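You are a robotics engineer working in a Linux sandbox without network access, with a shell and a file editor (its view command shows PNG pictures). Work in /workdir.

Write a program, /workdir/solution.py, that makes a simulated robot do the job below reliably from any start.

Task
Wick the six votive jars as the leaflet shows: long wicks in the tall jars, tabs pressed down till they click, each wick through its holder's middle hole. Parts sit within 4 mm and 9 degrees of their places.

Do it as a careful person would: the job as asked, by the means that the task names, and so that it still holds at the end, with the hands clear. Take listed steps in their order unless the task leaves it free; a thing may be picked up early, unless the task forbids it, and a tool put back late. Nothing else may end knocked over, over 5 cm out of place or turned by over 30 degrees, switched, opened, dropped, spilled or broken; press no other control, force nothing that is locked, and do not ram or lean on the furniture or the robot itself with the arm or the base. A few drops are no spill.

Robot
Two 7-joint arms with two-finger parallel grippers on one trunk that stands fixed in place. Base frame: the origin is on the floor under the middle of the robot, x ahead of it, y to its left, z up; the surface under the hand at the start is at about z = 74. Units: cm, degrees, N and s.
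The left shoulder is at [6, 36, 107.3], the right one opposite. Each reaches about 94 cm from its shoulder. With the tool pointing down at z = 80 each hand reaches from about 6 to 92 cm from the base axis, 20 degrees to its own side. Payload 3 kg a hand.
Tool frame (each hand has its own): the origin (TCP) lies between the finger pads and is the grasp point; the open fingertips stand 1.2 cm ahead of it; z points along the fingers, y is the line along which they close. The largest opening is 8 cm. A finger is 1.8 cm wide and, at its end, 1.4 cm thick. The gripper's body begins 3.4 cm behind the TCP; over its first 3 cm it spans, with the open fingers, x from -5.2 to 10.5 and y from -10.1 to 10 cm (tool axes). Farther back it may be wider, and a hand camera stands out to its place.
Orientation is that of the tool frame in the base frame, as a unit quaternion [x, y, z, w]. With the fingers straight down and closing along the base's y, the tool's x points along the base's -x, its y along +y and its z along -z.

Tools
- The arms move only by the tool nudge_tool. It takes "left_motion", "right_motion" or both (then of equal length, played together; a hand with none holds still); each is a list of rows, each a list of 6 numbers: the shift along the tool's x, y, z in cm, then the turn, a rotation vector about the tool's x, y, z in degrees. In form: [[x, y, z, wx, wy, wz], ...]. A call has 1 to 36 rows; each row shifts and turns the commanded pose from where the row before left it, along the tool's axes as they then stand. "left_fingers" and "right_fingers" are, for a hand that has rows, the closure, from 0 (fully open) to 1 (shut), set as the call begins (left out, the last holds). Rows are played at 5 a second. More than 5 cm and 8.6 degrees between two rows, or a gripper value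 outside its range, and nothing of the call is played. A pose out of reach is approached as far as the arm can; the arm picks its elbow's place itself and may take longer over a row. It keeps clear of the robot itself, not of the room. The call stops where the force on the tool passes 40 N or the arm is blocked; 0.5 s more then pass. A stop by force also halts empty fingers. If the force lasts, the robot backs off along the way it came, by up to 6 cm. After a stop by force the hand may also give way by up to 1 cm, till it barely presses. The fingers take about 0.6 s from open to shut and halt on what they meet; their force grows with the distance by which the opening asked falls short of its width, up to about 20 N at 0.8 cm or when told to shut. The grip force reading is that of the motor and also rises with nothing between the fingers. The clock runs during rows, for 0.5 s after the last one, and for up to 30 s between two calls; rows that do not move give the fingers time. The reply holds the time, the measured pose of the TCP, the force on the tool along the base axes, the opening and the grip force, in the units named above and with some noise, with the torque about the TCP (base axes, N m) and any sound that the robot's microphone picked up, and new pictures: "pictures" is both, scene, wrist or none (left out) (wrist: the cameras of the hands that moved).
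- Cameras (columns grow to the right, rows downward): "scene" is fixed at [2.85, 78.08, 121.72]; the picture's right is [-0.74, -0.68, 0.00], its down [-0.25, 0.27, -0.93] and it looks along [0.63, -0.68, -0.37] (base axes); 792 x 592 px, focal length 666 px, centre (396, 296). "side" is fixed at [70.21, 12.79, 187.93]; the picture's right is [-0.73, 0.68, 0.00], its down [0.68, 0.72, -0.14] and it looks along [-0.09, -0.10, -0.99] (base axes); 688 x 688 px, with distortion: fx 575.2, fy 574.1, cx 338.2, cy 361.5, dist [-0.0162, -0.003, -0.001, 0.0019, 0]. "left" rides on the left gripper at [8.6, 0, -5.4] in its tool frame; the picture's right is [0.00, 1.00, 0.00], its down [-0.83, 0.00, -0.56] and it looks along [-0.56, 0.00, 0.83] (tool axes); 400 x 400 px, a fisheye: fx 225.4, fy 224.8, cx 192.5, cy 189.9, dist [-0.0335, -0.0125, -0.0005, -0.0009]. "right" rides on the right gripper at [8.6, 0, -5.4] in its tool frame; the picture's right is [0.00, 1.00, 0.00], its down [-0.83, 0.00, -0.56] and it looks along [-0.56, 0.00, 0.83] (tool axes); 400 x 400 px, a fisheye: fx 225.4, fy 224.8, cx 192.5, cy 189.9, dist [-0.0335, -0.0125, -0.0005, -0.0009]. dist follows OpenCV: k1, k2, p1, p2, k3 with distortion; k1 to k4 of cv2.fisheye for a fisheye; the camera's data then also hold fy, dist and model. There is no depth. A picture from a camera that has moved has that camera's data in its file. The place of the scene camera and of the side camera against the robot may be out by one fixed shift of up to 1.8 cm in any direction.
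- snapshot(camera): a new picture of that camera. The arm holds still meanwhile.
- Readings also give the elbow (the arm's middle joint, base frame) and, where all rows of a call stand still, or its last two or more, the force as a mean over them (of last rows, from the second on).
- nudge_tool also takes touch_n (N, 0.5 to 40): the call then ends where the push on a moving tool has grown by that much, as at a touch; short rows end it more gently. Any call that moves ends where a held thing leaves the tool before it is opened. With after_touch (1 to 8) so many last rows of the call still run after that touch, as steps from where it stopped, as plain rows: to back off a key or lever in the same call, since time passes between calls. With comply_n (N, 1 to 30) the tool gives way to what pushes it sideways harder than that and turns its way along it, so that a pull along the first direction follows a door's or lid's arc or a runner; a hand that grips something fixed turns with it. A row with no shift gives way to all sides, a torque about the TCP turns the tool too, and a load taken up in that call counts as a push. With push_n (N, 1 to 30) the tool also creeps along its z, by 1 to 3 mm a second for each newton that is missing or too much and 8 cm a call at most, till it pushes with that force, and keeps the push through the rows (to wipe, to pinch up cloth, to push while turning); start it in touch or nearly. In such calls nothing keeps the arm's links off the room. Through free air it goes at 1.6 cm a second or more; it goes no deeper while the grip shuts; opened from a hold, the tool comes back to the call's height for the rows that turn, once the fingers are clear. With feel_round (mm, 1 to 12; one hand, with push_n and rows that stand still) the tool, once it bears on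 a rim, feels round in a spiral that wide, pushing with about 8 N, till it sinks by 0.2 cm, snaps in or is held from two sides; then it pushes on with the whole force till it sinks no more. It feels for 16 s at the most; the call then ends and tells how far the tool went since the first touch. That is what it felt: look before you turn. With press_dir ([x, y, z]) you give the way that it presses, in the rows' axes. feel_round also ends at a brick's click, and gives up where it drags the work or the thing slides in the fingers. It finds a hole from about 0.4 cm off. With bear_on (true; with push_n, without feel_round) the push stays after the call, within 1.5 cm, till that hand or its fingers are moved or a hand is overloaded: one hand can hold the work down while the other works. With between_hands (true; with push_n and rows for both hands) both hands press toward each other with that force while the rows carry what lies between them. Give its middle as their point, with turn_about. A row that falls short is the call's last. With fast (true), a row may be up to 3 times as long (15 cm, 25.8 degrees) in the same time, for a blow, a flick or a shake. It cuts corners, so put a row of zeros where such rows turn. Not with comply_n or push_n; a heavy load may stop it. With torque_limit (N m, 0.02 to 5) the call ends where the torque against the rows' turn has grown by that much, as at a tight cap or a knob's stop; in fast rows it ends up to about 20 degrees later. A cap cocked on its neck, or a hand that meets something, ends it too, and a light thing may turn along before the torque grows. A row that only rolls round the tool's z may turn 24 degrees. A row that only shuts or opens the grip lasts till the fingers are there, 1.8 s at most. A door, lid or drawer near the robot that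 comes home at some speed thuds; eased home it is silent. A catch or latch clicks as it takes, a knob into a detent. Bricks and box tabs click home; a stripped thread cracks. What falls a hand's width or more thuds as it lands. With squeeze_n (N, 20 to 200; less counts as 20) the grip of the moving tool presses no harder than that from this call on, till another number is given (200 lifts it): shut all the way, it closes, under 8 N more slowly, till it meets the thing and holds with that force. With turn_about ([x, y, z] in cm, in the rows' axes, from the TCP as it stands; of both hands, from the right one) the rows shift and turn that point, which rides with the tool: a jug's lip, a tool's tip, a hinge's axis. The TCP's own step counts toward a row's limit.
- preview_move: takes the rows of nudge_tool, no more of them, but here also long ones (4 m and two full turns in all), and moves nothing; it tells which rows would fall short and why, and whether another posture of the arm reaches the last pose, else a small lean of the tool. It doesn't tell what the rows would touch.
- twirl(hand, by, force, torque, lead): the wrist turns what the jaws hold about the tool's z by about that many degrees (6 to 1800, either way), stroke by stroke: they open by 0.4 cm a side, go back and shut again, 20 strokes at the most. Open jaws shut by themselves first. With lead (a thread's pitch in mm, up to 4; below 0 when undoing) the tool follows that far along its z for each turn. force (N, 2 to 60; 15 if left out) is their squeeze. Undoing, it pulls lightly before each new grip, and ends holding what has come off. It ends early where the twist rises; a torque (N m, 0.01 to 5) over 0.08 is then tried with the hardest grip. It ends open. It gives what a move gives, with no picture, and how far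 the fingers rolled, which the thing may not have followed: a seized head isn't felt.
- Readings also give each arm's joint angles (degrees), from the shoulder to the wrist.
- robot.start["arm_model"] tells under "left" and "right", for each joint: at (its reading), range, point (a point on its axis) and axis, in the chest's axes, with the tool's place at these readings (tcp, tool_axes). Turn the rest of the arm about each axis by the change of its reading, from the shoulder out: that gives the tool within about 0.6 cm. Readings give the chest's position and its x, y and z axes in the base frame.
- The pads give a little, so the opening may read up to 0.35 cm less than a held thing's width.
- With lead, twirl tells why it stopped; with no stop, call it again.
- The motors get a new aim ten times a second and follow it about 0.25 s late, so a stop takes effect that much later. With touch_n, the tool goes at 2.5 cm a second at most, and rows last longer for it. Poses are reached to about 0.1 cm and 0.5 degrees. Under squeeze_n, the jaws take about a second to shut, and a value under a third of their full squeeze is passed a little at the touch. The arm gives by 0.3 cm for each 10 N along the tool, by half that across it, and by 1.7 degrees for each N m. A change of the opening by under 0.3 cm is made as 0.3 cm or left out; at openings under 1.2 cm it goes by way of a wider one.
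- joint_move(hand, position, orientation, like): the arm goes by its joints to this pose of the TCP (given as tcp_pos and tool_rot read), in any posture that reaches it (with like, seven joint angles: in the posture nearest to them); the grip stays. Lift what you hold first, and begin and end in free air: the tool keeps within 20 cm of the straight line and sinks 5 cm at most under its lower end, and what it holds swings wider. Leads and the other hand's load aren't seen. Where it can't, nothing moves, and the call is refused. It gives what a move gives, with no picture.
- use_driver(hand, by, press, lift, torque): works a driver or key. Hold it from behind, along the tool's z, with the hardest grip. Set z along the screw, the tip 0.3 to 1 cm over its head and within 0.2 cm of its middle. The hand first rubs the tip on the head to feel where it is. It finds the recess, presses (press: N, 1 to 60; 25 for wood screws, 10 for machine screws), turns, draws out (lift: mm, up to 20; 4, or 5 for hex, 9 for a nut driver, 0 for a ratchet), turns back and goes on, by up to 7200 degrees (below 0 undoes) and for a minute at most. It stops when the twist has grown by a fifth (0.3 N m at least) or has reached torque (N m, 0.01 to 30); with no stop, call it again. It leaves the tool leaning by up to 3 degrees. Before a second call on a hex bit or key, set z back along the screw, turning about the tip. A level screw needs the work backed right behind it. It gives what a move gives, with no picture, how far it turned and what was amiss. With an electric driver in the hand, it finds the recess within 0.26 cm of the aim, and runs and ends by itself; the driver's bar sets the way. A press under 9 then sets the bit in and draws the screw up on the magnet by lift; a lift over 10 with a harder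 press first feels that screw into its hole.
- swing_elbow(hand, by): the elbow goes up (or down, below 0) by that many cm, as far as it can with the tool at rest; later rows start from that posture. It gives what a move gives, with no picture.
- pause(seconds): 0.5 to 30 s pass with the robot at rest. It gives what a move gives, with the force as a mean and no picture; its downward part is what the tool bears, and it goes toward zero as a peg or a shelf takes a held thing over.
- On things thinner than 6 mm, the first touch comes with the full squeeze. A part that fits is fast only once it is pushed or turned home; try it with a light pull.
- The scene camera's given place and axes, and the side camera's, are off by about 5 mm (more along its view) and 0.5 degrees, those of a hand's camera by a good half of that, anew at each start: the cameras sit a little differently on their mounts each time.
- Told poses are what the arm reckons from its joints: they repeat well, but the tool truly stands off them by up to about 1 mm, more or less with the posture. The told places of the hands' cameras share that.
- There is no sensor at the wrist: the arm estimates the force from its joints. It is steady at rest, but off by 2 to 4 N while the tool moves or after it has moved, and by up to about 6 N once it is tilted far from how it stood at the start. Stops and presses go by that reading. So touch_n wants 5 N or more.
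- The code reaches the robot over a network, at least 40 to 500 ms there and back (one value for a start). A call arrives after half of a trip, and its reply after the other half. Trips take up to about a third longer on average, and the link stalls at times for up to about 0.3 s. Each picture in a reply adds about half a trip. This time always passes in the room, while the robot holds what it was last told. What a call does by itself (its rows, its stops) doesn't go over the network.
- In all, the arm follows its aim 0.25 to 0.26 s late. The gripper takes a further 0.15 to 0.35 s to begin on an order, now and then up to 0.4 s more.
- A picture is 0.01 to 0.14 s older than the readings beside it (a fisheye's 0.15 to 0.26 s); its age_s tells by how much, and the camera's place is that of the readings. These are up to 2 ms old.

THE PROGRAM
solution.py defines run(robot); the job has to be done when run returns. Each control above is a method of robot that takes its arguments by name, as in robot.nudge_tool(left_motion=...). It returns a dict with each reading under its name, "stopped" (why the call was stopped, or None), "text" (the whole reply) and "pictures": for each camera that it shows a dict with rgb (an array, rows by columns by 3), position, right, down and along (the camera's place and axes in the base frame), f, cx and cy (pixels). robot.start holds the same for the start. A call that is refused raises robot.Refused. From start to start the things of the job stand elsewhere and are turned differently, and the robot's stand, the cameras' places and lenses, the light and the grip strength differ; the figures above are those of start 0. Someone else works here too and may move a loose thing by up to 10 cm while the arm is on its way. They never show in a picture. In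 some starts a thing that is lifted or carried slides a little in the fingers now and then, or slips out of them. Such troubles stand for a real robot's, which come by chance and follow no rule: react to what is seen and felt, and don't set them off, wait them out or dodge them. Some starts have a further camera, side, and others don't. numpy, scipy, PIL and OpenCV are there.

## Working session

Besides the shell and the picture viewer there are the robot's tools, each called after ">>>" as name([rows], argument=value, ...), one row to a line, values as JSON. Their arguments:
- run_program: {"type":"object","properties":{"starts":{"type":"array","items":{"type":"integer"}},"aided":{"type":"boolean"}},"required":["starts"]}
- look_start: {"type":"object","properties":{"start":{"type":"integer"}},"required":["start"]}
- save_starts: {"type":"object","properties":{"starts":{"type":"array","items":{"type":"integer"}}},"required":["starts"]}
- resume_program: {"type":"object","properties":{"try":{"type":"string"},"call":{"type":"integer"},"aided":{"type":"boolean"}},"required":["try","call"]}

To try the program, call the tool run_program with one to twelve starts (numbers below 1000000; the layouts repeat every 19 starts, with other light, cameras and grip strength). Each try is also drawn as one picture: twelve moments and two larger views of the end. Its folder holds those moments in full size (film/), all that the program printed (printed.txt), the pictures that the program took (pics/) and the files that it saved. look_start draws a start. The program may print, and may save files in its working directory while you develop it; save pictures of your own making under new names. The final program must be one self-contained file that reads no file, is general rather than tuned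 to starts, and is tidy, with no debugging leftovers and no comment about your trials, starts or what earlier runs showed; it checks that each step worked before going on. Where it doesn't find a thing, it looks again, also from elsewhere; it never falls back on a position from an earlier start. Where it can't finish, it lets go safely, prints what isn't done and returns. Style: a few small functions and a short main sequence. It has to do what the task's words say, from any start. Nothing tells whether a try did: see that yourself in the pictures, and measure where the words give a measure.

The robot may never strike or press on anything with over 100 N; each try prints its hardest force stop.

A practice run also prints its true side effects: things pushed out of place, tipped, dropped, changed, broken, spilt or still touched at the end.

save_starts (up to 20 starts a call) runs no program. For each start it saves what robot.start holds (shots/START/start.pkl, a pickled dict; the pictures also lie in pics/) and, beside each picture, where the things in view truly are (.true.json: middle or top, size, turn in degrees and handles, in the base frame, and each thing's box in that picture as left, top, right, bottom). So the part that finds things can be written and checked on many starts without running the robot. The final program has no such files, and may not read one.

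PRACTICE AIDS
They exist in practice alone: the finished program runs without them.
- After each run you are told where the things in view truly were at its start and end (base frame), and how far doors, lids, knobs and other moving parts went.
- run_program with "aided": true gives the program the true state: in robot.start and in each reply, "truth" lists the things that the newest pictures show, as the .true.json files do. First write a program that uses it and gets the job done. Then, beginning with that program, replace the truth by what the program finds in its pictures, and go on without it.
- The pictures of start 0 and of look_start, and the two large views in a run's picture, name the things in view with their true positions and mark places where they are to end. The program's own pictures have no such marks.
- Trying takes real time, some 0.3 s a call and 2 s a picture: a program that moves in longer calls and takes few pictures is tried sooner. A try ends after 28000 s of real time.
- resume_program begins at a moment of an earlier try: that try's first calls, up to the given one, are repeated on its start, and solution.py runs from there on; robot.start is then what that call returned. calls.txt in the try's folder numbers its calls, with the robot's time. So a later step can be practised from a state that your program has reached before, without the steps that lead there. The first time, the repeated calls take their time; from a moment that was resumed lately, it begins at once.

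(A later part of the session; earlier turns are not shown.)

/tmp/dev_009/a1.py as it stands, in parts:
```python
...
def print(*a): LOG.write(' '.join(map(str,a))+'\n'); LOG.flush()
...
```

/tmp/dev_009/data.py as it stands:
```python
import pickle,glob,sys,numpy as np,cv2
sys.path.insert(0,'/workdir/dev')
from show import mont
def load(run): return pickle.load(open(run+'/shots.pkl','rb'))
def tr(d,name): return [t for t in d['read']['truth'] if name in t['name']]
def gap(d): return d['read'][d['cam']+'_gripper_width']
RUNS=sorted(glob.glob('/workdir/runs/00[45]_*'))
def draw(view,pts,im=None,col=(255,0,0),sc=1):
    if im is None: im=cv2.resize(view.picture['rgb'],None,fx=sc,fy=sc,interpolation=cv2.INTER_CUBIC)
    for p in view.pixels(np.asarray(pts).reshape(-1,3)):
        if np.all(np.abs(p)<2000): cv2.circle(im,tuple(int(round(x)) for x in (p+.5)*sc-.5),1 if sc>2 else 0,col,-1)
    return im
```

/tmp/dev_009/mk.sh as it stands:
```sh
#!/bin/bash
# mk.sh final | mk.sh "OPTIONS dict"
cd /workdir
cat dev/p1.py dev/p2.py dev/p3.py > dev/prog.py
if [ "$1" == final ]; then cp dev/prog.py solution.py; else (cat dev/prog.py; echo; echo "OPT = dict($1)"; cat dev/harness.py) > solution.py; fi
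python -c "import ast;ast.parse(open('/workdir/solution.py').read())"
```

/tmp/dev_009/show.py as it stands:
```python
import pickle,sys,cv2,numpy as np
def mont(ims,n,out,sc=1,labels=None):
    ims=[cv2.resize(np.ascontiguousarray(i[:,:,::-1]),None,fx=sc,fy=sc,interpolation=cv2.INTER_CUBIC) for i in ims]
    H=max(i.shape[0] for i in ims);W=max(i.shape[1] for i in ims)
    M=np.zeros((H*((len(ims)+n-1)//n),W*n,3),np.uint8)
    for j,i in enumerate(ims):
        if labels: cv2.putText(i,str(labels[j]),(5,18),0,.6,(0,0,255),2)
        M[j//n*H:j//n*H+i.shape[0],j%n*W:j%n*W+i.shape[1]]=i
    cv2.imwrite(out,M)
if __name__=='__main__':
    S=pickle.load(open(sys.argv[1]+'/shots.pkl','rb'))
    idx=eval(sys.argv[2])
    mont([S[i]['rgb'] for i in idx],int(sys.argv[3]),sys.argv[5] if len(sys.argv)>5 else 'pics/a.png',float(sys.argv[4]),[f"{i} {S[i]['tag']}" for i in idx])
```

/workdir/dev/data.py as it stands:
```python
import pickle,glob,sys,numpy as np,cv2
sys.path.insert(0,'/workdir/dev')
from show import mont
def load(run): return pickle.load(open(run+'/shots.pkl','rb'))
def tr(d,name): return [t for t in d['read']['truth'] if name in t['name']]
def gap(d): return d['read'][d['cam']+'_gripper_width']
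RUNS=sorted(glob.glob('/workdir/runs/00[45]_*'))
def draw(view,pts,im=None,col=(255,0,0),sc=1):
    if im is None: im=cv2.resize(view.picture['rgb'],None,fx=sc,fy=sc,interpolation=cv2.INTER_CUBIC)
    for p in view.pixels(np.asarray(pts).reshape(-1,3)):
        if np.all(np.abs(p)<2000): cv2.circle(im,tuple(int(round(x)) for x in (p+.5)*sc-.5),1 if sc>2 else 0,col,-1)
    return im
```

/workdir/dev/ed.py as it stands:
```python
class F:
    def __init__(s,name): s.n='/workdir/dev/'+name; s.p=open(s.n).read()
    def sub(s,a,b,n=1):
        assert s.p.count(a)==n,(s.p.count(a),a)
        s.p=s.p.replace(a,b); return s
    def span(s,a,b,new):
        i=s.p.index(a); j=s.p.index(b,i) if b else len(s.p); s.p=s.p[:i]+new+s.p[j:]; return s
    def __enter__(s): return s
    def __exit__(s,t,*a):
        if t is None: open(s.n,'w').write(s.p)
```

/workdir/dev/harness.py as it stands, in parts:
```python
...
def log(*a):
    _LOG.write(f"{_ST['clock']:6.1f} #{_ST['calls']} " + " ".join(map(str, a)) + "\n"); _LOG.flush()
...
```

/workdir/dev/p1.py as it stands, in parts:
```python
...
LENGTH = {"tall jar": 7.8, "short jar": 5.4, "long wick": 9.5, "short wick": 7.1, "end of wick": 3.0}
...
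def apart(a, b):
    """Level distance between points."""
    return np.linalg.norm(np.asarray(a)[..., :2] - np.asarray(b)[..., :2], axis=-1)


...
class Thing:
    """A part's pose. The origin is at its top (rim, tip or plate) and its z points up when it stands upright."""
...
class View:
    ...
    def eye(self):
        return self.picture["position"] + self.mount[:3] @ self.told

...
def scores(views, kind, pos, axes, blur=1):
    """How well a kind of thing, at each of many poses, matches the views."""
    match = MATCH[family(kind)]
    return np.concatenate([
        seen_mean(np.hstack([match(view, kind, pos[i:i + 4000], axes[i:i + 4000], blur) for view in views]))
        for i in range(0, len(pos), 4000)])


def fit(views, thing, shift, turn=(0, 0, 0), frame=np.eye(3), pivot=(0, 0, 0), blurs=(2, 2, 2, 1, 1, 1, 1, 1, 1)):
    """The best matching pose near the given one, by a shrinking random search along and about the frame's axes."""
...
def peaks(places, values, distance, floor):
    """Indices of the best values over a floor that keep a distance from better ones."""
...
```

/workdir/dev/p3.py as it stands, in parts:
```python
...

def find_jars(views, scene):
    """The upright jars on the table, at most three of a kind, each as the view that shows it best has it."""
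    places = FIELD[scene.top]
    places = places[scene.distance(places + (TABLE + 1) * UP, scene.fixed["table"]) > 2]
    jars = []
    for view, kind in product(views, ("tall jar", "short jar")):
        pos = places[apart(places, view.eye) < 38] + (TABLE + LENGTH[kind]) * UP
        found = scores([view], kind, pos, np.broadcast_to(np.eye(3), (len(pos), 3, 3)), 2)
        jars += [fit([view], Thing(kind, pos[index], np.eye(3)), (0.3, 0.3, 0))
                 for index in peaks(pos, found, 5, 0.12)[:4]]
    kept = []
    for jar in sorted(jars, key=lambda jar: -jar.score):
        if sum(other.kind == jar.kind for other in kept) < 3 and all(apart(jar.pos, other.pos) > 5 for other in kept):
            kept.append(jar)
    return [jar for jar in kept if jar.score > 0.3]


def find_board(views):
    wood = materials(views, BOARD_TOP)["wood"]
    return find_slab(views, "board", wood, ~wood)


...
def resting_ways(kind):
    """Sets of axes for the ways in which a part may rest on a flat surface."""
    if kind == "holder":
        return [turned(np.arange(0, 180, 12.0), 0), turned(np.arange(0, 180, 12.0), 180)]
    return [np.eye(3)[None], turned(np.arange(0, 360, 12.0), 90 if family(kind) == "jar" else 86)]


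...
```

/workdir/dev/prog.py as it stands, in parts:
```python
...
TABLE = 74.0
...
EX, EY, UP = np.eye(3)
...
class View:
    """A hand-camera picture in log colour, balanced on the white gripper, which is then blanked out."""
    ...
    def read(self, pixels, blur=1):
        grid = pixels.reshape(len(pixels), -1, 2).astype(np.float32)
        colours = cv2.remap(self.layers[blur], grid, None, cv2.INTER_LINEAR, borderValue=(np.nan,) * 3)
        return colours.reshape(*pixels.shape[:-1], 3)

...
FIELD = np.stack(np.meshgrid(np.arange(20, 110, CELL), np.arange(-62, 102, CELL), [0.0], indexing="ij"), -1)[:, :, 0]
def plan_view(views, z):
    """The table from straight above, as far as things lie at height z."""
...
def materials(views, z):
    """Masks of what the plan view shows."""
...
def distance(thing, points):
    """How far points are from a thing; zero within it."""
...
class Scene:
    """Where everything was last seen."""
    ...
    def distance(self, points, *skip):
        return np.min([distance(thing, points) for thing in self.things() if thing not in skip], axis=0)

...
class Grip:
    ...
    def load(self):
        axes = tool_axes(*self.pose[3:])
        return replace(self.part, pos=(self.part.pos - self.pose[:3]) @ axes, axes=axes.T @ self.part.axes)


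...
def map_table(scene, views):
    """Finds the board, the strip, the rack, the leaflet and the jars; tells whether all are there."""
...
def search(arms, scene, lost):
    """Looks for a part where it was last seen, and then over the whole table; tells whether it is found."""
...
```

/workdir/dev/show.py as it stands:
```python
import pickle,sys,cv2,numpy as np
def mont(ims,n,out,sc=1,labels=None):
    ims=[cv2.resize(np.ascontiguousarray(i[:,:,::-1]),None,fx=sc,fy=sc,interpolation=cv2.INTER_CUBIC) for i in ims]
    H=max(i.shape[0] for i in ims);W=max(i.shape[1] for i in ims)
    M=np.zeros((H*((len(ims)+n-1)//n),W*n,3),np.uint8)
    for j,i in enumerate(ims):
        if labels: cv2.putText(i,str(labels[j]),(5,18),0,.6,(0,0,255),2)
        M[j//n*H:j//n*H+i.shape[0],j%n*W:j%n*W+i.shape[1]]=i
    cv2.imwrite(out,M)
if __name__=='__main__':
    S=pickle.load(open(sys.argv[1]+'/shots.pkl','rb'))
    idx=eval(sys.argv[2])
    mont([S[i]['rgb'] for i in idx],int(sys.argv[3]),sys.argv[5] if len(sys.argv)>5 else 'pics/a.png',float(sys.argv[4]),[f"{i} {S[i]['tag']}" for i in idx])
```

```bash
cd /workdir; cat > dev/t_drops.py <<'E'
import sys,glob,re; sys.path.insert(0,'dev')
from data import *
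from prog import *
np.set_printoptions(precision=1,suppress=True)
for r in sorted(glob.glob('runs/%s_*'%sys.argv[1])):
    S=load(r); L=open(r+'/log.txt').read().split('\n'); last=None
    for i,l in enumerate(L):
        if ' PICK ' in l: last=l; pc=int(re.search(r'#(\d+)',l)[1]); ind=False
        if 'DROP' in l: ind=True
        if 'slipped out' in l:
            c=int(re.search(r'#(\d+)',l)[1]); kind=re.search(r'<([a-z ]+) \[',last)[1]
            if kind!='holder' and ind: continue
            a=[d for d in S if d['call']<c][-1]; a0=[d for d in S if d['call']>pc][0]; b=[d for d in S if d['call']>c][0]
            A,B=a0['read']['truth'],b['read']['truth']
            ch=[f"{np.array(x['centre'])}->{np.array(y['centre'])} y{y['yaw']-x['yaw']:.0f} t{y['tilt']}" for x,y in zip(A,B) if np.linalg.norm(np.array(x['centre'])-y['centre'])>.25]
            print(r[9:],c,kind,'induced' if ind else 'REAL',*ch)
E
python dev/t_drops.py 011; grep -A12 " map " runs/011_start24/log.txt | cut -c1-150 | head -30
```

```text
start16 490 holder induced [ 39.6 -24.1  76.5]->[ 39.4 -22.6  76.5] y4 t0
start19 855 holder induced [ 55.7 -15.7  76.5]->[58.9 -9.6 74.5] y12 t0
start20 239 long wick REAL
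start20 420 holder induced [36.4  0.9 76.5]->[38.6  4.  75.7] y1 t3
start21 343 holder induced
start21 406 holder induced [42.4 -9.9 76.5]->[43.7  4.6 75.7] y4 t0
start22 300 holder induced [59.2 -9.3 76.5]->[59.  -9.5 76.5] y1 t0
start22 385 holder induced
start24 836 holder induced [ 52.2 -32.2  76.5]->[ 51.1 -27.9  76.8] y5 t5
start24 937 holder REAL [ 50.7 -10.8  76.5]->[51.6 -8.1 75.4] y99 t163 [ 51.  -15.1  76.5]->[ 52.1 -14.7  76.7] y20 t7 [ 51.3 -19.4  76.5]->[ 52.6 -18.2  76.5] y-18 t0 [ 51.6 -23.7  76.5]->[ 52.7 -23.   76.5] y8 t0
start25 105 tall jar REAL [60.2 62.3 77.9]->[59.2 41.5 77.9] y-17 t0
start25 338 holder induced [ 36.1 -10.9  76.5]->[ 35.8 -10.8  76.5] y0 t0 [ 36.  -19.5  76.5]->[ 39.9 -12.8  76. ] y11 t21
start27 93 tall jar REAL [64.9 43.4 77.9]->[65.1 43.6 77.9] y-2 t0
start27 474 holder induced [46.3 -2.7 76.5]->[50.5  5.2 74.5] y8 t180
start27 514 holder induced [ 44.3 -11.1  76.5]->[48.4 -1.7 75.6] y4 t2
start27 558 holder REAL [48.4 -1.7 75.6]->[56.7 -0.1 74.5] y40 t0
start28 454 holder induced [50.7 -5.8 76.5]->[52.1 -0.2 75.7] y-14 t0
start30 308 long wick REAL
start30 628 holder induced [ 49.8 -23.2  76.5]->[ 54.6 -13.   76. ] y-9 t20
  36.7 #17 map False 
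      <board [53.6 14.6 75.1] y168 l0 s0.57 | err [-0.3 -0.1  0. ] dy1> 
      <tall jar [43.58 65.94 77.9 ] y0 l0 s0.64 | err [-0.42 -0.26 -0.  ]> 
      <tall jar [45.47 55.08 77.9 ] y0 l0 s0.58 | err [-0.33 -0.32 -0.  ]> 
      <short jar [46.76 36.29 76.7 ] y0 l0 s0.55 | err [-0.44 -0.31  0.  ]> 
      <short jar [54.24 47.7  76.7 ] y0 l0 s0.53 | err [-0.56 -0.4   0.  ]> 
      <short jar [61.68 30.59 76.7 ] y0 l0 s0.50 | err [14.48 -6.01  0.  ]>
  47.6 #19    shot 8 right [ 50.  -8. 104. -60. -20.] survey
  57.6 #22    shot 9 right [ 70. -10. 104.  90. -20.] survey
  67.8 #25    shot 10 left [ 72.    25.   104.12  70.   -20.  ] survey
  71.8 #27    shot 11 left [ 70.    58.   104.01  60.   -20.  ] survey
  79.7 #29    shot 12 left [ 45.  60. 104. -60. -20.] survey
  87.5 #31    shot 13 left [ 45.  20. 104.  60. -20.] survey
  87.5 #31 map False 
      <board [53.7  14.54 75.1 ] y168 l0 s0.54 | err [-0.2  -0.16  0.  ] dy1> 
      <short jar [63.59 52.62 76.7 ] y0 l0 s0.50 | err [-0.41 -0.38  0.  ]>
 105.7 #34    shot 14 right [ 51.58 -27.56  86.43 -79.99   0.  ] take_stock/calibrate_camera/look_at
 112.0 #36    shot 15 right [ 51.27 -28.01  84.88  10.01   0.  ] take_stock/calibrate_camera/look_at
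 118.3 #38    shot 16 right [ 51.72 -28.33  84.74 100.01   0.  ] take_stock/calibrate_camera/look_at
 122.0 #41    shot 17 right [ 51.42 -26.61  94.03 100.01 -25.  ] take_stock/calibrate_camera/look_at
 122.0 #41 calibrate True 4 [-0.04 -0.01  0.23] [0.24 0.11 0.09]
 133.0 #43    shot 18 right [ 57.62 -16.27  94.45 -22.35   0.  ] take_stock/look_at
 138.9 #45    shot 19 right [ 59.53 -22.26  94.45  57.65   0.  ] take_stock/look_at
 159.2 #50    shot 20 left [  51.25  -14.87   85.55 -138.67    0.  ] take_stock/calibrate_camera/look_at
 165.5 #52    shot 21 left [ 50.7  -14.83  84.8  -48.67   0.  ] take_stock/calibrate_camera/look_at
 171.8 #54    shot 22 left [ 50.66 -15.38  84.74  41.33   0.  ] take_stock/calibrate_camera/look_at
```

```bash
cd /workdir; cat > dev/t24.py <<'E'
import sys,glob,re; sys.path.insert(0,'dev')
from data import *
from prog import *
np.set_printoptions(precision=1,suppress=True)
S=[d for d in load('runs/011_start24') if d['tag']=='survey']
V=[View(d,np.zeros(6),d['gap']) for d in S]
ims=[]
for n in (8,14):
    sc=Scene(); print(map_table(sc,V[:n]), [(k,v.pos,round(v.yaw),round(v.score,2)) for k,v in sc.fixed.items()])
    pv=np.nan_to_num(plan_view(V[:n],TABLE),nan=-3); im=np.clip(np.exp(pv)*200,0,255).astype(np.uint8)
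    m=materials(V[:n],TABLE); im2=np.dstack([m['pale']*255,m['top']*120,(distance(sc.fixed['leaflet'],FIELD+75*UP)<2)*255]).astype(np.uint8)
    ims.append(np.hstack([im[::-1,::-1],im2[::-1,::-1]]))
cv2.imwrite('pics/a.png',cv2.resize(np.vstack(ims),None,fx=2,fy=2)[...,::-1])
E
python dev/t24.py
```

```text
False [('table', array([ 0.,  0., 74.]), 0, 0.0), ('board', array([53.6, 14.6, 76.2]), 168, np.float64(0.57)), ('strip', array([ 62.1, -18.1,  76. ]), 86, np.float64(0.57)), ('rack', array([ 51.2, -21.5,  76. ]), 94, np.float64(0.62)), ('leaflet', array([80.2,  8.9, 87.3]), -1, np.float32(0.9))]
False [('table', array([ 0.,  0., 74.]), 0, 0.0), ('board', array([53.7, 14.5, 76.2]), 168, np.float64(0.54)), ('strip', array([ 62.1, -18.1,  76. ]), 86, np.float64(0.58)), ('rack', array([ 51.2, -21.5,  76. ]), 94, np.float64(0.61)), ('leaflet', array([80.7,  8.9, 87.3]), -1, np.float32(0.91))]
```

View /workdir/pics/a.png

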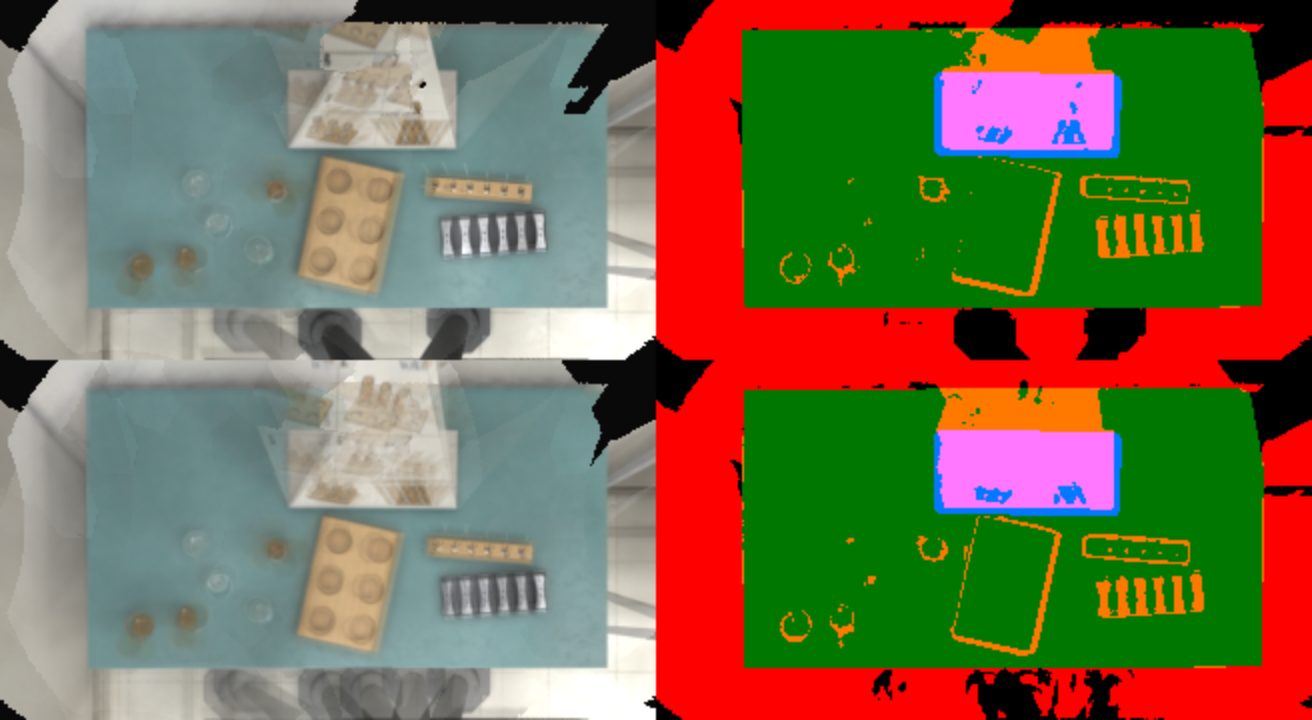

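```bash
cd /workdir; cat >> dev/t24.py <<'E'
places = FIELD[sc.top]
places = places[sc.distance(places + (TABLE + 1) * UP, sc.fixed["table"]) > 2]
for i,(view, kind) in enumerate(product(V, ("tall jar", "short jar"))):
    pos = places[apart(places, view.eye) < 38] + (TABLE + LENGTH[kind]) * UP
    found = scores([view], kind, pos, np.broadcast_to(np.eye(3), (len(pos), 3, 3)), 2)
    js=[fit([view], Thing(kind, pos[index], np.eye(3)), (0.3, 0.3, 0)) for index in peaks(pos, found, 5, 0.12)[:4]]
    print(i//2,kind,np.isnan(found).sum(),[(j.pos[:2],round(j.score,2)) for j in js])
E
python dev/t24.py | tail -28 | sed 's/array//g; s/np.float64//g' | cut -c1-170
```

```text
0 tall jar 0 [(([44.9, 48.2]), (0.12)), (([63.2, 49.7]), (0.16)), (([94.2, -5.2]), (0.15))]
0 short jar 0 [(([63.5, 52.6]), (0.38)), (([ 58. , -15.9]), (0.07)), (([95.2, 12.6]), (0.12)), (([95.4, 24.2]), (0.07))]
1 tall jar 0 [(([64.9, 52.1]), (0.18))]
1 short jar 0 [(([63.7, 53.1]), (0.47)), (([92.9, 12.6]), (0.15))]
2 tall jar 0 [(([64.1, 54.6]), (0.16))]
2 short jar 0 [(([63.6, 53.1]), (0.29)), (([70.5, 31.7]), (0.11))]
3 tall jar 0 [(([63.3, 52.5]), (0.19))]
3 short jar 0 [(([63.6, 52.6]), (0.5)), (([35.5, 31.9]), (0.11)), (([35.3, 26.9]), (0.14)), (([65.9, 26.2]), (0.09))]
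4 tall jar 0 [(([61.9, 53.5]), (0.16))]
4 short jar 0 [(([63.5, 52.7]), (0.46)), (([71.9, 34.3]), (0.16)), (([46.1, 31.1]), (0.1))]
5 tall jar 0 [(([62. , 50.6]), (0.26))]
5 short jar 0 [(([50.5, -5.6]), (0.18)), (([63.4, 52.5]), (0.36)), (([63.3, 45.3]), (0.14)), (([59.5, 48.2]), (0.14))]
6 tall jar 0 []
6 short jar 0 [(([ 35.4, -10.1]), (0.1)), (([ 39.7, -49.4]), (0.08))]
7 tall jar 0 [(([69.7, -5.2]), (0.24))]
7 short jar 0 [(([ 70.6, -47. ]), (0.11))]
8 tall jar 0 [(([70.3, -8.1]), (0.13))]
8 short jar 0 [(([67.5, -1.8]), (0.13)), (([ 66.8, -11.4]), (0.15))]
9 tall jar 0 [(([93.1,  5.5]), (0.21)), (([95.9,  0.9]), (0.13))]
9 short jar 0 [(([70. , -4.2]), (0.12))]
10 tall jar 0 [(([51.4, 52.2]), (0.13)), (([64.2, 49.8]), (0.21)), (([92.8, -7.4]), (0.13))]
10 short jar 0 [(([64. , 52.3]), (0.36)), (([94.8,  3.5]), (0.09)), (([ 92.3, -11.8]), (0.15))]
11 tall jar 0 [(([64.4, 52.4]), (0.18))]
11 short jar 0 [(([63.9, 52.4]), (0.35)), (([64.5, 25.5]), (0.14))]
12 tall jar 0 [(([62.1, 54.3]), (0.2))]
12 short jar 0 [(([63.6, 53. ]), (0.36)), (([44.2, 32.1]), (0.14))]
13 tall jar 0 []
13 short jar 0 [(([41. , 45.6]), (0.11)), (([66.6, -0.6]), (0.13)), (([70.3, -6. ]), (0.11))]
```

```bash
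cd /workdir/dev; cat > e22.py <<'E'
from ed import F
with F('p3.py') as f:
    f.sub('''    """The upright jars on the table, at most three of a kind, each as the view that shows it best has it."""
    places = FIELD[scene.top]
    places = places[scene.distance(places + (TABLE + 1) * UP, scene.fixed["table"]) > 2]
''','''    """The upright jars on the table that most views agree on, at most three of a kind."""
    def support(jar):
        return jar.score + sum(other.score for other in jars if np.linalg.norm(other.pos - jar.pos) < 1.3)

    places = FIELD[scene.top]
    places = places[scene.distance(places + (TABLE + 1) * UP, scene.fixed["table"], *scene.loose) > 2]
''')
    f.sub('''    for jar in sorted(jars, key=lambda jar: -jar.score):
''','''    for jar in sorted((jar for jar in jars if jar.score > 0.3), key=support, reverse=True):
''')
    f.sub('''    return [jar for jar in kept if jar.score > 0.3]''','''    return kept''')
    f.sub('else 86)]','else 94)]',2)
E
python e22.py; ./mk.sh final; cd ..; cat > dev/t_jars.py <<'E'
import sys,glob,re; sys.path.insert(0,'dev')
from data import *
import prog
from prog import *
np.set_printoptions(precision=1,suppress=True)
src=open('dev/prog.py').read(); i=src.index('def find_jars'); j=src.index('def find_board')
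exec(src[i:j].replace('    kept = []','    global J; J=[(support(j),j) for j in jars if j.score>.3]; kept = []'),prog.__dict__)
for r in sorted(glob.glob(sys.argv[1])):
    S=[d for d in load(r) if d['tag']=='survey'][:8]
    V=[View(d,np.zeros(6),d['gap']) for d in S]
    sc=Scene(); ok=map_table(sc,V); T=[t for t in S[-1]['read']['truth'] if 'jar' in t['name']]
    def true(j,t): return j.kind.split()[0] in t['name'] and apart(j.pos,t['centre'])<1.5
    print(r[5:],ok,sum(any(true(j,t) for t in T) for j in sc.loose),np.array([max([s for s,j in prog.J if true(j,t)],default=0) for t in T]),'false',round(max([s for s,j in prog.J if not any(true(j,t) for t in T)],default=0),1),flush=True)
E
(python dev/t_jars.py 'runs/011_*' > /tmp/j1 &  python dev/t_jars.py 'runs/010_*' > /tmp/j2; wait); cat /tmp/j1 /tmp/j2
```

```text
011_start16 True 6 [3.1 3.  2.8 3.2 1.7 2.7] false 0.9
011_start19 True 6 [1.6 2.1 2.6 2.4 2.7 2.5] false 0
011_start20 True 6 [2.6 2.6 1.3 3.9 1.8 1.9] false 0.8
011_start21 True 6 [1.9 2.3 1.4 3.  2.8 2.9] false 0
011_start22 True 6 [2.5 2.1 1.  3.5 2.5 3.2] false 0.8
011_start23 True 6 [1.9 2.7 2.4 2.8 1.7 3.3] false 0.7
011_start24 True 6 [2.  1.3 1.7 3.  3.  3.1] false 1.2
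011_start25 True 6 [3.  3.1 2.6 3.1 1.1 3.1] false 0.8
011_start26 True 6 [3.  1.4 2.7 4.2 2.1 3.3] false 1.2
011_start27 True 6 [1.6 2.9 2.3 3.  3.1 2.4] false 1.0
011_start28 True 6 [2.7 2.9 3.3 3.  3.1 2.3] false 1.0
011_start30 True 6 [2.9 2.5 2.6 3.  2.8 3.3] false 0.7
010_start10 True 6 [2.1 2.2 1.6 3.7 3.  2.5] false 0.8
010_start12 True 6 [2.3 2.8 2.5 2.3 2.4 2.1] false 0.6
010_start13 True 6 [2.6 1.9 2.5 2.3 2.8 3.3] false 0
010_start14 True 6 [2.8 2.4 2.4 3.9 2.5 3.2] false 0.8
010_start15 True 6 [2.5 1.6 2.8 3.7 3.4 2.7] false 0.6
010_start17 True 6 [2.7 1.6 2.  3.2 1.3 3.3] false 0.7
010_start18 True 6 [2.6 1.3 1.  3.  1.9 3.3] false 0.9
010_start3 True 6 [3.  2.5 1.  3.9 2.7 3.5] false 0
010_start4 True 6 [2.  3.  2.6 2.8 1.7 2.8] false 0.6
010_start5 True 6 [2.5 1.7 2.2 3.2 2.8 3.2] false 0.7
010_start7 True 6 [2.8 1.4 2.  4.1 2.8 3.2] false 0.9
010_start9 True 6 [2.4 2.2 2.7 3.  2.6 2.2] false 0.9
```

```bash
cd /workdir; grep -B22 -m1 "didn't go into" runs/011_start24/log.txt | grep -v "stops so" | sed -E 's/ +/ /g' | cut -c1-230; echo; grep -B7 -m1 "stopped on its way" runs/011_start26/log.txt | sed -E 's/ +/ /g'| cut -c1-330; echo; grep -h -B4 -A1 "passe\|40 N\|force on the tool" runs/011_start{25,30}/log.txt | grep -v "stops so" | sed -E 's/ +/ /g' | cut -c1-200 | head -20
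```

```text
 <tall jar [45.76 55.32 77.71] y0 l1 s0.62 | err [-0.04 -0.08 -0.19]> 
 <tall jar [43.96 66.09 77.62] y-0 l1 s0.54 | err [-0.04 -0.11 -0.28] tilt0> 
 <tall jar [43.85 68.05 76.9 ] y-91 l90 s0.17 | err [-0.15 1.85 -1. ] tilt0>
 822.3 #238 shot 98 left [ 46.05 54.72 90.35 115.92 -10. ] assemble/search/examine/look_at
 828.5 #240 shot 99 left [ 45.16 55.03 89.25 25.92 -10. ] assemble/search/examine/look_at
 835.0 #242 shot 100 left [ 45.47 55.92 89.15 -64.08 -10. ] assemble/search/examine/look_at
 835.0 #242 likeliest 
 <tall jar [45.78 55.32 77.71] y0 l1 s0.70 | err [-0.02 -0.08 -0.19]>
 835.0 #242 SEARCHED <tall jar [45.78 55.32 77.71] y0 l1 s0.70 | err [-0.02 -0.08 -0.19]>
 835.0 #243 PICK left <tall jar [45.78 55.32 77.71] y0 l1 s0.70 | err [-0.02 -0.08 -0.19]> (0, 0, -0.8) [45.79 55.29 80.81 30. 0. ] gap 8.0 cost 0.0
 842.5 #245 shot 101 left [45.79 55.29 86.09 30. 0. ] assemble/pick
 842.5 #245 confirm <tall jar [45.78 55.32 77.71] y0 l1 s0.70 | err [-0.02 -0.08 -0.19]> -> <tall jar [45.85 55.39 77.71] y0 l1 s0.71 | err [ 0.05 -0.01 -0.19]>
 845.8 #248 lower left -0.03 [-0.1 -1.1 1.5] 
 847.6 #249 got 5.8 <tall jar [45.83 55.42 77.71] y0 l1 s0.71 | err [ 0.03 0.02 -0.19]>
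 853.8 #252 shot 102 left [ 52.78 9.62 85.2 -30. -0.19] assemble/seat_jar
 853.8 #252 load <tall jar [52.83 9.79 82.15] y-60 l1 s0.71 | err [-0.57 0.39 -0.25] tilt15> -> <tall jar [52.49 9.94 82.62] y-60 l6 s0.36 | err [-0.91 0.54 0.22] tilt15>
 853.8 #252 confirm <board [53.84 14.6 75.1 ] y167 l0 s0.51 | err [0.14 0.9 0. ] dy-3> -> <board [53.56 13.67 75.1 ] y170 l0 s0.52 | err [-0.14 -0.03 0. ] dy0>
 857.6 #256 lower left 1.43 [ 0.2 -2.3 1.3] <tall jar [52.75 8.86 80.33] y-60 l1 s0.36 | err [-0.85 0.46 0.33] tilt8>
 860.1 #259 shot 103 left [ 53.32 8.37 84.67 -30. -6.16] assemble/seat_jar
 860.1 #259 load <tall jar [52.7 8.6 82.15] y-60 l1 s0.36 | err [-0.9 0.5 0.35] tilt8> -> <tall jar [52.94 8.4 81.99] y-60 l2 s0.37 | err [-0.66 0.3 0.19] tilt8>
 860.1 #259 confirm <board [53.56 13.67 75.1 ] y170 l0 s0.52 | err [-0.14 -0.03 0. ] dy0> -> <board [53.61 13.58 75.1 ] y171 l0 s0.52 | err [-0.09 -0.12 0. ] dy1>
 864.0 #263 lower left 1.23 [ 0.7 -0.9 1.1] <tall jar [52.81 8.68 80.13] y-60 l1 s0.37 | err [-0.59 0.28 0.13] tilt6>
 864.0 #263 SETBACK a jar didn't go into its pocket

3047.7 #1005 PICK right <holder [ 55.31 -24.09 76.45] y-154 l0 s0.00 | err [ 0.01 0.01 -0.05] dy-0> (0, 0, -0.1) [ 55.31 -24.09 77.7 25.56 0. ] gap 2.6 cost 0.3
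3053.0 #1007 shot 318 right [ 55.31 -24.09 83.23 25.56 0. ] assemble/pick
3053.0 #1007 confirm <holder [ 55.31 -24.09 76.45] y-154 l0 s0.00 | err [ 0.01 0.01 -0.05] dy-0> -> <holder [ 55.4 -24.07 76.45] y-155 l0 s0.77 | err [ 0.1 0.03 -0.05] dy-1>
3056.2 #1009 lower left -0.06 [ 0. -0.4 0.8] 
3058.2 #1010 got 1.36 <holder [ 55.38 -24.03 76.45] y-155 l0 s0.77 | err [ 0.08 -0.03 -0.05] dy-1>
3064.9 #1013 shot 319 right [54.12 7.59 88.65 77.4 -0.11] assemble/thread_holder
3066.4 #1014 !! ['right hand out of reach, approached as far as the arm can: row 3 (row 3: joint 1 at its end (1 is at the shoulder); short by 2.7 cm and 0.0 degrees)'] 
3066.4 #1014 SETBACK the arm was stopped on its way

 239.3 #99 shot 33 left [60.33 62.28 86.28 30. 0. ] assemble/pick
 239.3 #99 confirm <tall jar [60.36 62.27 77.92] y-0 l0 s0.75 | err [ 0.16 -0.03 0.02]> -> <tall jar [60.32 62.32 77.92] y-0 l0 s0.75 | err [0.12 0.02 0.02]>
 242.6 #102 lower left -0.14 [-0.7 -1.6 0.9] 
 244.3 #103 got 5.74 <tall jar [60.3 62.34 77.92] y-0 l0 s0.75 | err [0.1 0.14 0.02]>
 247.7 #105 !! [] stopped in row 9 (left hand): the force on the tool passed its limit at 40 N (the readings
 247.7 #105 SETBACK a part slipped out of the fingers
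--
 499.8 #222 got 0.15 <long wick [ 48.09 -14.87 79.75] y0 l0 s0.70 | err [ 0.09 0.13 -0.05]>
 505.0 #225 shot 60 right [55.23 3.23 94.12 30. -0.16] assemble/press_wick
 505.0 #225 load <long wick [55.11 3.16 89.54] y0 l0 s0.70 | err [0.11 0.06 0.04]> -> <long wick [55.11 3.16 89.54] y0 l0 s0.70 | err [0.11 0.06 0.04]>
 505.0 #225 confirm <tall jar [55.2 3.16 78.9 ] y0 l0 s0.62 | err [0.5 0.16 0. ]> -> <tall jar [54.75 3.06 78.9 ] y0 l0 s0.43 | err [0.05 0.06 0. ]>
 508.4 #227 !! ['heard: snap'] stopped in row 8 (right hand): the force on the tool changed by as much as was asked; the 
 508.4 #227 lower left 0.03 [ 0.2 1.4 -1.6] <long wick [54.77 3.08 80.48] y-0 l0 s0.70 | err [ 0.07 0.08 -0.02]>
--
 579.0 #257 got 0.15 <long wick [ 47.53 -10.91 79.95] y0 l0 s0.69 | err [0.03 0.09 0.15]>
 585.0 #260 shot 69 right [56.51 13.06 94.08 45. 0.15] assemble/press_wick
 585.0 #260 load <long wick [56.39 13.05 89.59] y15 l0 s0.69 | err [-0.01 0.05 0.19]> -> <long wick [56.39 13.05 89.59] y15 l0 s0.69 | err [-0.01 0.05 0.19]>
 585.0 #260 confirm <tall jar [56.47 13.04 78.9 ] y0 l0 s0.63 | err [0.37 0.24 0. ]> -> <tall jar [56.15 12.84 78.9 ] y0 l0 s0.31 | err [0.05 0.04 0. ]>
 589.1 #263 !! ['heard: snap'] stopped in row 7 (right hand): the force on the tool changed by as much as was asked; the 
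 589.1 #263 lower left 0.21 [ 1.3 -1.9 -2.5] <long wick [56.22 12.87 80.66] y15 l0 s0.69 | err [0.02 0.07 0.16]>
```

```bash
cd /workdir; grep -E "^ *[0-9.]+ #(10[3-7]) " runs/011_start25/log.txt | sed -E 's/ +/ /g' | cut -c1-330; grep -E "^(10[2-5]|9[89])\b" runs/011_start25/calls.txt | cut -c1-400; head -3 runs/011_start25/calls.txt | cut -c1-300; python - <<'E'
import sys; sys.path.insert(0,'dev')
from data import *
S=load('runs/011_start25')
for d in S[33:35]:
    print(d['call'],d['aim'].round(1),[(t['name'][:5],t['centre'],t['tilt']) for t in d['read']['truth'] if 'jar' in t['name']])
E
grep -E "^ *[0-9.]+ #(9[0-4]) " runs/011_start27/log.txt | sed -E 's/ +/ /g' | cut -c1-230
```

```text
 244.3 #103 got 5.74 <tall jar [60.3 62.34 77.92] y-0 l0 s0.75 | err [0.1 0.14 0.02]>
 247.7 #105 !! [] stopped in row 9 (left hand): the force on the tool passed its limit at 40 N (the readings
 247.7 #105 SETBACK a part slipped out of the fingers
 247.7 #105 SEARCH tall jar [59.04 42.59 80.08] [([59.2, 41.5, 77.9], 156.0, 0)]
98 238.4 s nudge_tool
99 239.3 s nudge_tool
102 242.6 s nudge_tool
103 244.3 s nudge_tool
104 245.4 s nudge_tool
105 247.7 s nudge_tool
1 2.4 s nudge_tool
2 3.4 s nudge_tool
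3 8.8 s nudge_tool
99 [60.3 62.3 86.3 30.   0. ] [('tall ', [54.7, 3.0, 78.9], 0), ('tall ', [56.1, 12.8, 78.9], 0), ('tall ', [60.2, 62.3, 77.9], 0), ('short', [40.4, 46.8, 76.7], 0), ('short', [33.9, 26.3, 76.7], 0), ('short', [48.8, 57.5, 76.7], 0)]
108 [ 61.7  42.9  95.1   7.1 -30. ] [('tall ', [54.7, 3.0, 78.9], 0), ('tall ', [56.1, 12.8, 78.9], 0), ('tall ', [59.2, 41.5, 77.9], 0), ('short', [40.4, 46.8, 76.7], 0), ('short', [33.9, 26.3, 76.7], 0), ('short', [48.8, 57.5, 76.7], 0)]
 271.1 #91 lower left -0.12 [-2. -0.1 1.1] 
 273.6 #92 got 5.77 <tall jar [64.69 43.36 77.9 ] y0 l1 s0.76 | err [-0.21 -0.04 -0. ]>
 275.1 #93 !! [] stopped in row 2 (left hand): the held thing left the tool; the commanded pose is now the 
 275.1 #93 SETBACK a part slipped out of the fingers
 275.1 #93 SEARCH tall jar [64.66 43.31 81.63] [([65.1, 43.6, 77.9], 110.0, 1), ([73.4, 61.7, 77.9], -52.0, 0)]
```

```bash
cd /workdir; python - <<'E'
import sys; sys.path.insert(0,'dev')
from data import *
np.set_printoptions(suppress=True,linewidth=200)
S=load('runs/011_start26')
for i in [i for i,d in enumerate(S) if d['cam']=='right' and d['tag'].endswith(('thread_holder','pick'))]:
    d=S[i]; print(i,d['call'],d['tag'][-6:],d['aim'].round(0),d['read']['right_joint angles'],d['read']['right_elbow'])
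st=pickle.load(open(sorted(glob.glob('shots/*/start.pkl'))[0],'rb'))
print([j['range'] for j in st['arm_model']['right']['joints']] if 'joints' in st['arm_model']['right'] else st['arm_model']['right'])
E
grep -h "preview short" runs/011_*/log.txt | grep -o "joint [0-9] at its end\|too far[a-z ]*\|another posture[a-z ]*\|beyond[a-z ]*" | sort | uniq -c; grep -h "preview short" runs/011_start27/log.txt | cut -c1-420 | sed -n '1p;5p'
```

```text
59 222 e/pick [ 71. -17.  90.  15.   0.] [-7.9, 36.4, 28.0, 96.5, -20.9, 52.4, 13.8] [30.89, -35.58, 128.41]
66 244 e/pick [ 72. -13.  89.  15.   0.] [-2.1, 40.1, 25.6, 91.3, -20.3, 53.3, 15.6] [32.19, -33.4, 126.69]
68 258 e/pick [73. -9. 89. 30.  0.] [0.4, 44.4, 27.7, 84.4, -22.9, 56.8, 3.9] [33.3, -32.01, 124.8]
75 280 e/pick [72. -8. 91. 30.  0.] [2.3, 42.1, 26.6, 85.5, -21.0, 57.4, 4.1] [32.51, -31.21, 125.8]
77 296 e/pick [ 71. -21.  85.  87. -45.] [11.0, 50.0, 17.5, 79.4, -52.4, 84.4, -40.9] [34.31, -28.0, 121.58]
80 320 e/pick [ 80. -36.  81.  89.  30.] [-36.0, 67.5, 45.4, 72.7, -14.3, 56.0, -92.5] [34.9, -49.7, 114.11]
87 340 e/pick [ 80. -32.  82. -91. -52.] [-22.5, 64.1, 23.5, 67.0, 33.2, 65.4, 62.8] [36.6, -45.1, 114.3]
96 370 e/pick [ 80. -36.  89.   0.   0.] [-17.6, 49.5, 25.0, 75.6, -22.0, 60.0, 10.7] [34.6, -41.42, 122.08]
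98 384 e/pick [ 68. -29.  87.  15.   0.] [-23.0, 32.8, 31.2, 109.8, -23.7, 43.7, 6.5] [28.89, -41.09, 130.0]
100 399 e/pick [ 69. -25.  87.  15.   0.] [-16.6, 34.5, 28.9, 105.6, -23.1, 45.7, 9.2] [30.0, -38.99, 129.31]
107 421 e/pick [ 65. -24.  81. 163. -20.] [-24.9, 36.7, 34.2, 120.4, -75.9, 26.0, -93.5] [30.01, -41.99, 128.58]
110 438 e/pick [ 59.  -8.  81. 179. -30.] [-4.1, 35.7, 29.9, 119.9, -95.7, 25.8, -73.1] [30.49, -33.61, 128.79]
181 607 e/pick [ 70. -21.  87.  15.   0.] [18.3, 32.9, -5.9, 102.4, 5.1, 44.9, -5.0] [29.09, -29.19, 129.4]
188 623 e/pick [62. -8. 81. -1. 10.] [36.8, 33.3, -9.5, 117.2, 1.1, 21.2, 29.3] [26.1, -22.61, 129.22]
191 640 e/pick [59. -8. 81. -0. 10.] [39.0, 30.6, -10.2, 122.8, -1.2, 18.6, 32.2] [24.8, -22.6, 130.43]
198 661 e/pick [59. -8. 81. -0.  0.] [35.8, 31.9, -7.8, 116.0, 7.8, 32.9, 22.2] [25.79, -23.08, 129.82]
201 678 e/pick [58. -9. 81. -1. 10.] [42.2, 30.5, -13.3, 123.6, 3.8, 18.4, 28.4] [24.29, -22.01, 130.49]
220 743 e/pick [ 59.  -8.  82. 180. -30.] [149.8, -51.7, -120.3, 122.5, -106.3, 46.1, -79.9] [33.21, -43.62, 123.61]
314 990 e/pick [ 57. -28.  84.  26.   0.] [111.7, -71.1, -99.7, 127.5, -80.4, 71.2, 30.5] [24.8, -61.19, 116.19]
315 996 holder [44. 10. 89. 77. -0.] [162.2, -74.4, -95.8, 111.6, -77.5, 79.1, 14.4] [37.72, -37.61, 115.0]
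316 998 holder [51.  8. 89. 77. -0.] [162.1, -75.6, -96.8, 103.5, -77.5, 80.3, 6.3] [37.9, -37.71, 114.21]
318 1007 e/pick [ 55. -24.  83.  26.   0.] [115.5, -72.7, -100.5, 128.9, -82.4, 71.3, 36.0] [26.5, -60.2, 115.3]
319 1013 holder [54.  8. 89. 77. -0.] [163.2, -76.6, -97.3, 98.6, -77.4, 81.1, 2.6] [37.99, -37.11, 113.6]
324 1039 e/pick [62. -8. 82. -0.  0.] [146.0, -76.3, -104.7, 103.8, -79.3, 73.3, 66.4] [36.3, -46.78, 112.69]
325 1046 holder [54.  8. 89. 78. -0.] [162.7, -77.0, -96.8, 98.8, -77.9, 81.5, 1.8] [37.99, -37.41, 113.41]
330 1070 e/pick [62. -8. 82. -0.  0.] [146.0, -76.0, -105.0, 104.0, -79.8, 72.3, 66.9] [36.28, -46.8, 112.9]
331 1077 holder [54.  8. 89. 78.  0.] [162.5, -76.8, -96.9, 99.2, -78.1, 80.9, 1.8] [38.01, -37.49, 113.48]
{'at': [-5.87, -23.25, 1.89, 149.28, 1.03, 53.84, -4.59], 'range': [[-164.0, 164.0], [-99.0, 99.0], [-164.0, 164.0], [6.0, 174.0], [-164.0, 164.0], [-33.0, 179.0], [-209.0, 119.0]], 'point': [[6.0, -36.0, 0.0], [6.0, -36.0, 0.0], [-6.41, -34.72, 29.03], [1.16, -35.23, 32.29], [36.95, -38.02, 16.37], [36.95, -38.02, 16.37], [45.75, -38.74, 5.69]], 'axis': [[0.0, 0.0, 1.0], [0.1023, 0.9948, 0.0], [-0.3927, 0.0404, 0.9188], [0.0721, 0.9973, -0.013], [0.8059, -0.0659, -0.5883], [0.0827, 0.9966, 0.0016], [0.0023, 0.0014, -1.0]], 'slides': [False, False, False, False, False, False, False], 'tcp': [45.77, -38.72, -4.31], 'tool_axes': [[-1.0, 0.0027, -0.0023], [0.0027, 1.0, 0.0014], [0.0023, 0.0014, -1.0]]}
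     27 another posture of the arm reaches the last pose
      6 joint 5 at its end
      2 joint 6 at its end
 901.2 #363    preview short right hand would fall short: row 3 (row 3: the arm is stretched; short by 0.3 cm and 7.0 degrees; another posture of the arm reaches the last pose)
 980.1 #396    preview short right hand would fall short: row 1, 2, 3, 4, 5 (row 1: the arm is stretched; short by 0.5 cm and 8.0 degrees; another posture of the arm reaches the last pose)
```

```bash
cd /workdir; python - <<'E'
import sys; sys.path.insert(0,'dev')
from data import *
np.set_printoptions(suppress=True,linewidth=200,precision=0)
for r in sorted(glob.glob('runs/01[01]_*')):
    S=load(r); o=''
    for cam in ('left','right'):
        J=np.array([d['read'][cam+'_joint angles'] for d in S])[:,[0,2,4]]
        o+=f" {cam} {J.min(0)} {J.max(0)}"
    print(r[5:].ljust(12),o)
E
```

```text
010_start10   left [-19. -50. -31.] [57. 22. 36.] right [-146.   -4.  -47.] [ 31. 118.   6.]
010_start12   left [-53. -48. -43.] [55. 40. 52.] right [-52. -14. -45.] [28. 48.  6.]
010_start13   left [-34. -22. -36.] [53. 43. 33.] right [-41. -16. -41.] [36. 31.  5.]
010_start14   left [-19. -37. -44.] [61. 17. 36.] right [-37. -25. -35.] [41. 38.  5.]
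010_start15   left [ -62.  -29. -131.] [54. 67. 32.] right [-41. -39. -38.] [47. 31.  6.]
010_start17   left [-19. -44. -26.] [67. 11. 37.] right [-47. -45. -51.] [56. 54.  6.]
010_start18   left [-46. -36. -26.] [51. 48. 37.] right [-50.  -1. -42.] [25. 41.  6.]
010_start3    left [ -72.  -46. -144.] [55. 92. 41.] right [-41. -39. -39.] [46. 30.  6.]
010_start4    left [-22. -33. -32.] [53. 27. 29.] right [-44. -38. -42.] [43. 33.  5.]
010_start5    left [-18. -52. -31.] [66. 12. 36.] right [-46.   2. -35.] [26. 47.  5.]
010_start7    left [-22. -48. -28.] [63. 16. 34.] right [-43.   0. -37.] [26. 42.  6.]
010_start9    left [-61. -37. -47.] [60. 68. 35.] right [-45.  -8. -40.] [34. 39.  6.]
011_start16   left [-140. -123.  -75.] [135. 143.  57.] right [-36. -48. -35.] [60. 37. 58.]
011_start19   left [-72. -32. -62.] [60. 64. 34.] right [-138.  -60.  -39.] [ 58. 141.  68.]
011_start20   left [-22. -54. -70.] [66. 12. 60.] right [ -51.   -3. -116.] [38. 61.  7.]
011_start21   left [-21. -49. -28.] [65. 20. 34.] right [-39. -42. -43.] [64. 39. 14.]
011_start22   left [-23. -39. -43.] [55. 40. 36.] right [-41. -39. -40.] [46. 30.  6.]
011_start23   left [-24. -30. -33.] [53. 30. 29.] right [-44. -35. -42.] [41. 33.  5.]
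011_start24   left [-149.  -22.  -99.] [ 59. 143.  61.] right [-150.  -57. -118.] [ 58. 138.  66.]
011_start25   left [-149.  -54. -146.] [ 80. 150.  58.] right [-113.  -48.  -87.] [ 65. 127.  66.]
011_start26   left [-81. -42. -44.] [65. 55. 36.] right [ -46. -121. -106.] [164.  50.  41.]
011_start27   left [-27. -49. -77.] [72. 37. 36.] right [-122.   -9.  -49.] [ 31. 146.  66.]
011_start28   left [-130.  -39.  -29.] [ 61. 142.  52.] right [-44. -13. -43.] [36. 51.  8.]
011_start30   left [-64. -38. -79.] [61. 46. 35.] right [-149. -120. -155.] [164. 120.  56.]
```

```bash
cd /workdir; python - <<'E'
import sys; sys.path.insert(0,'dev')
from data import *
ims=[]
for r,c in (('011_start25',338),('011_start30',628),('011_start24',836)):
    S=[d for d in load('runs/'+r) if d['call']>c][:3]
    ims.append(np.hstack([cv2.resize(d['rgb'][60:300,70:310],None,fx=2,fy=2,interpolation=cv2.INTER_CUBIC) for d in S]))
cv2.imwrite('pics/a.png',np.vstack(ims)[...,::-1])
E
```

```text
(no output)
```

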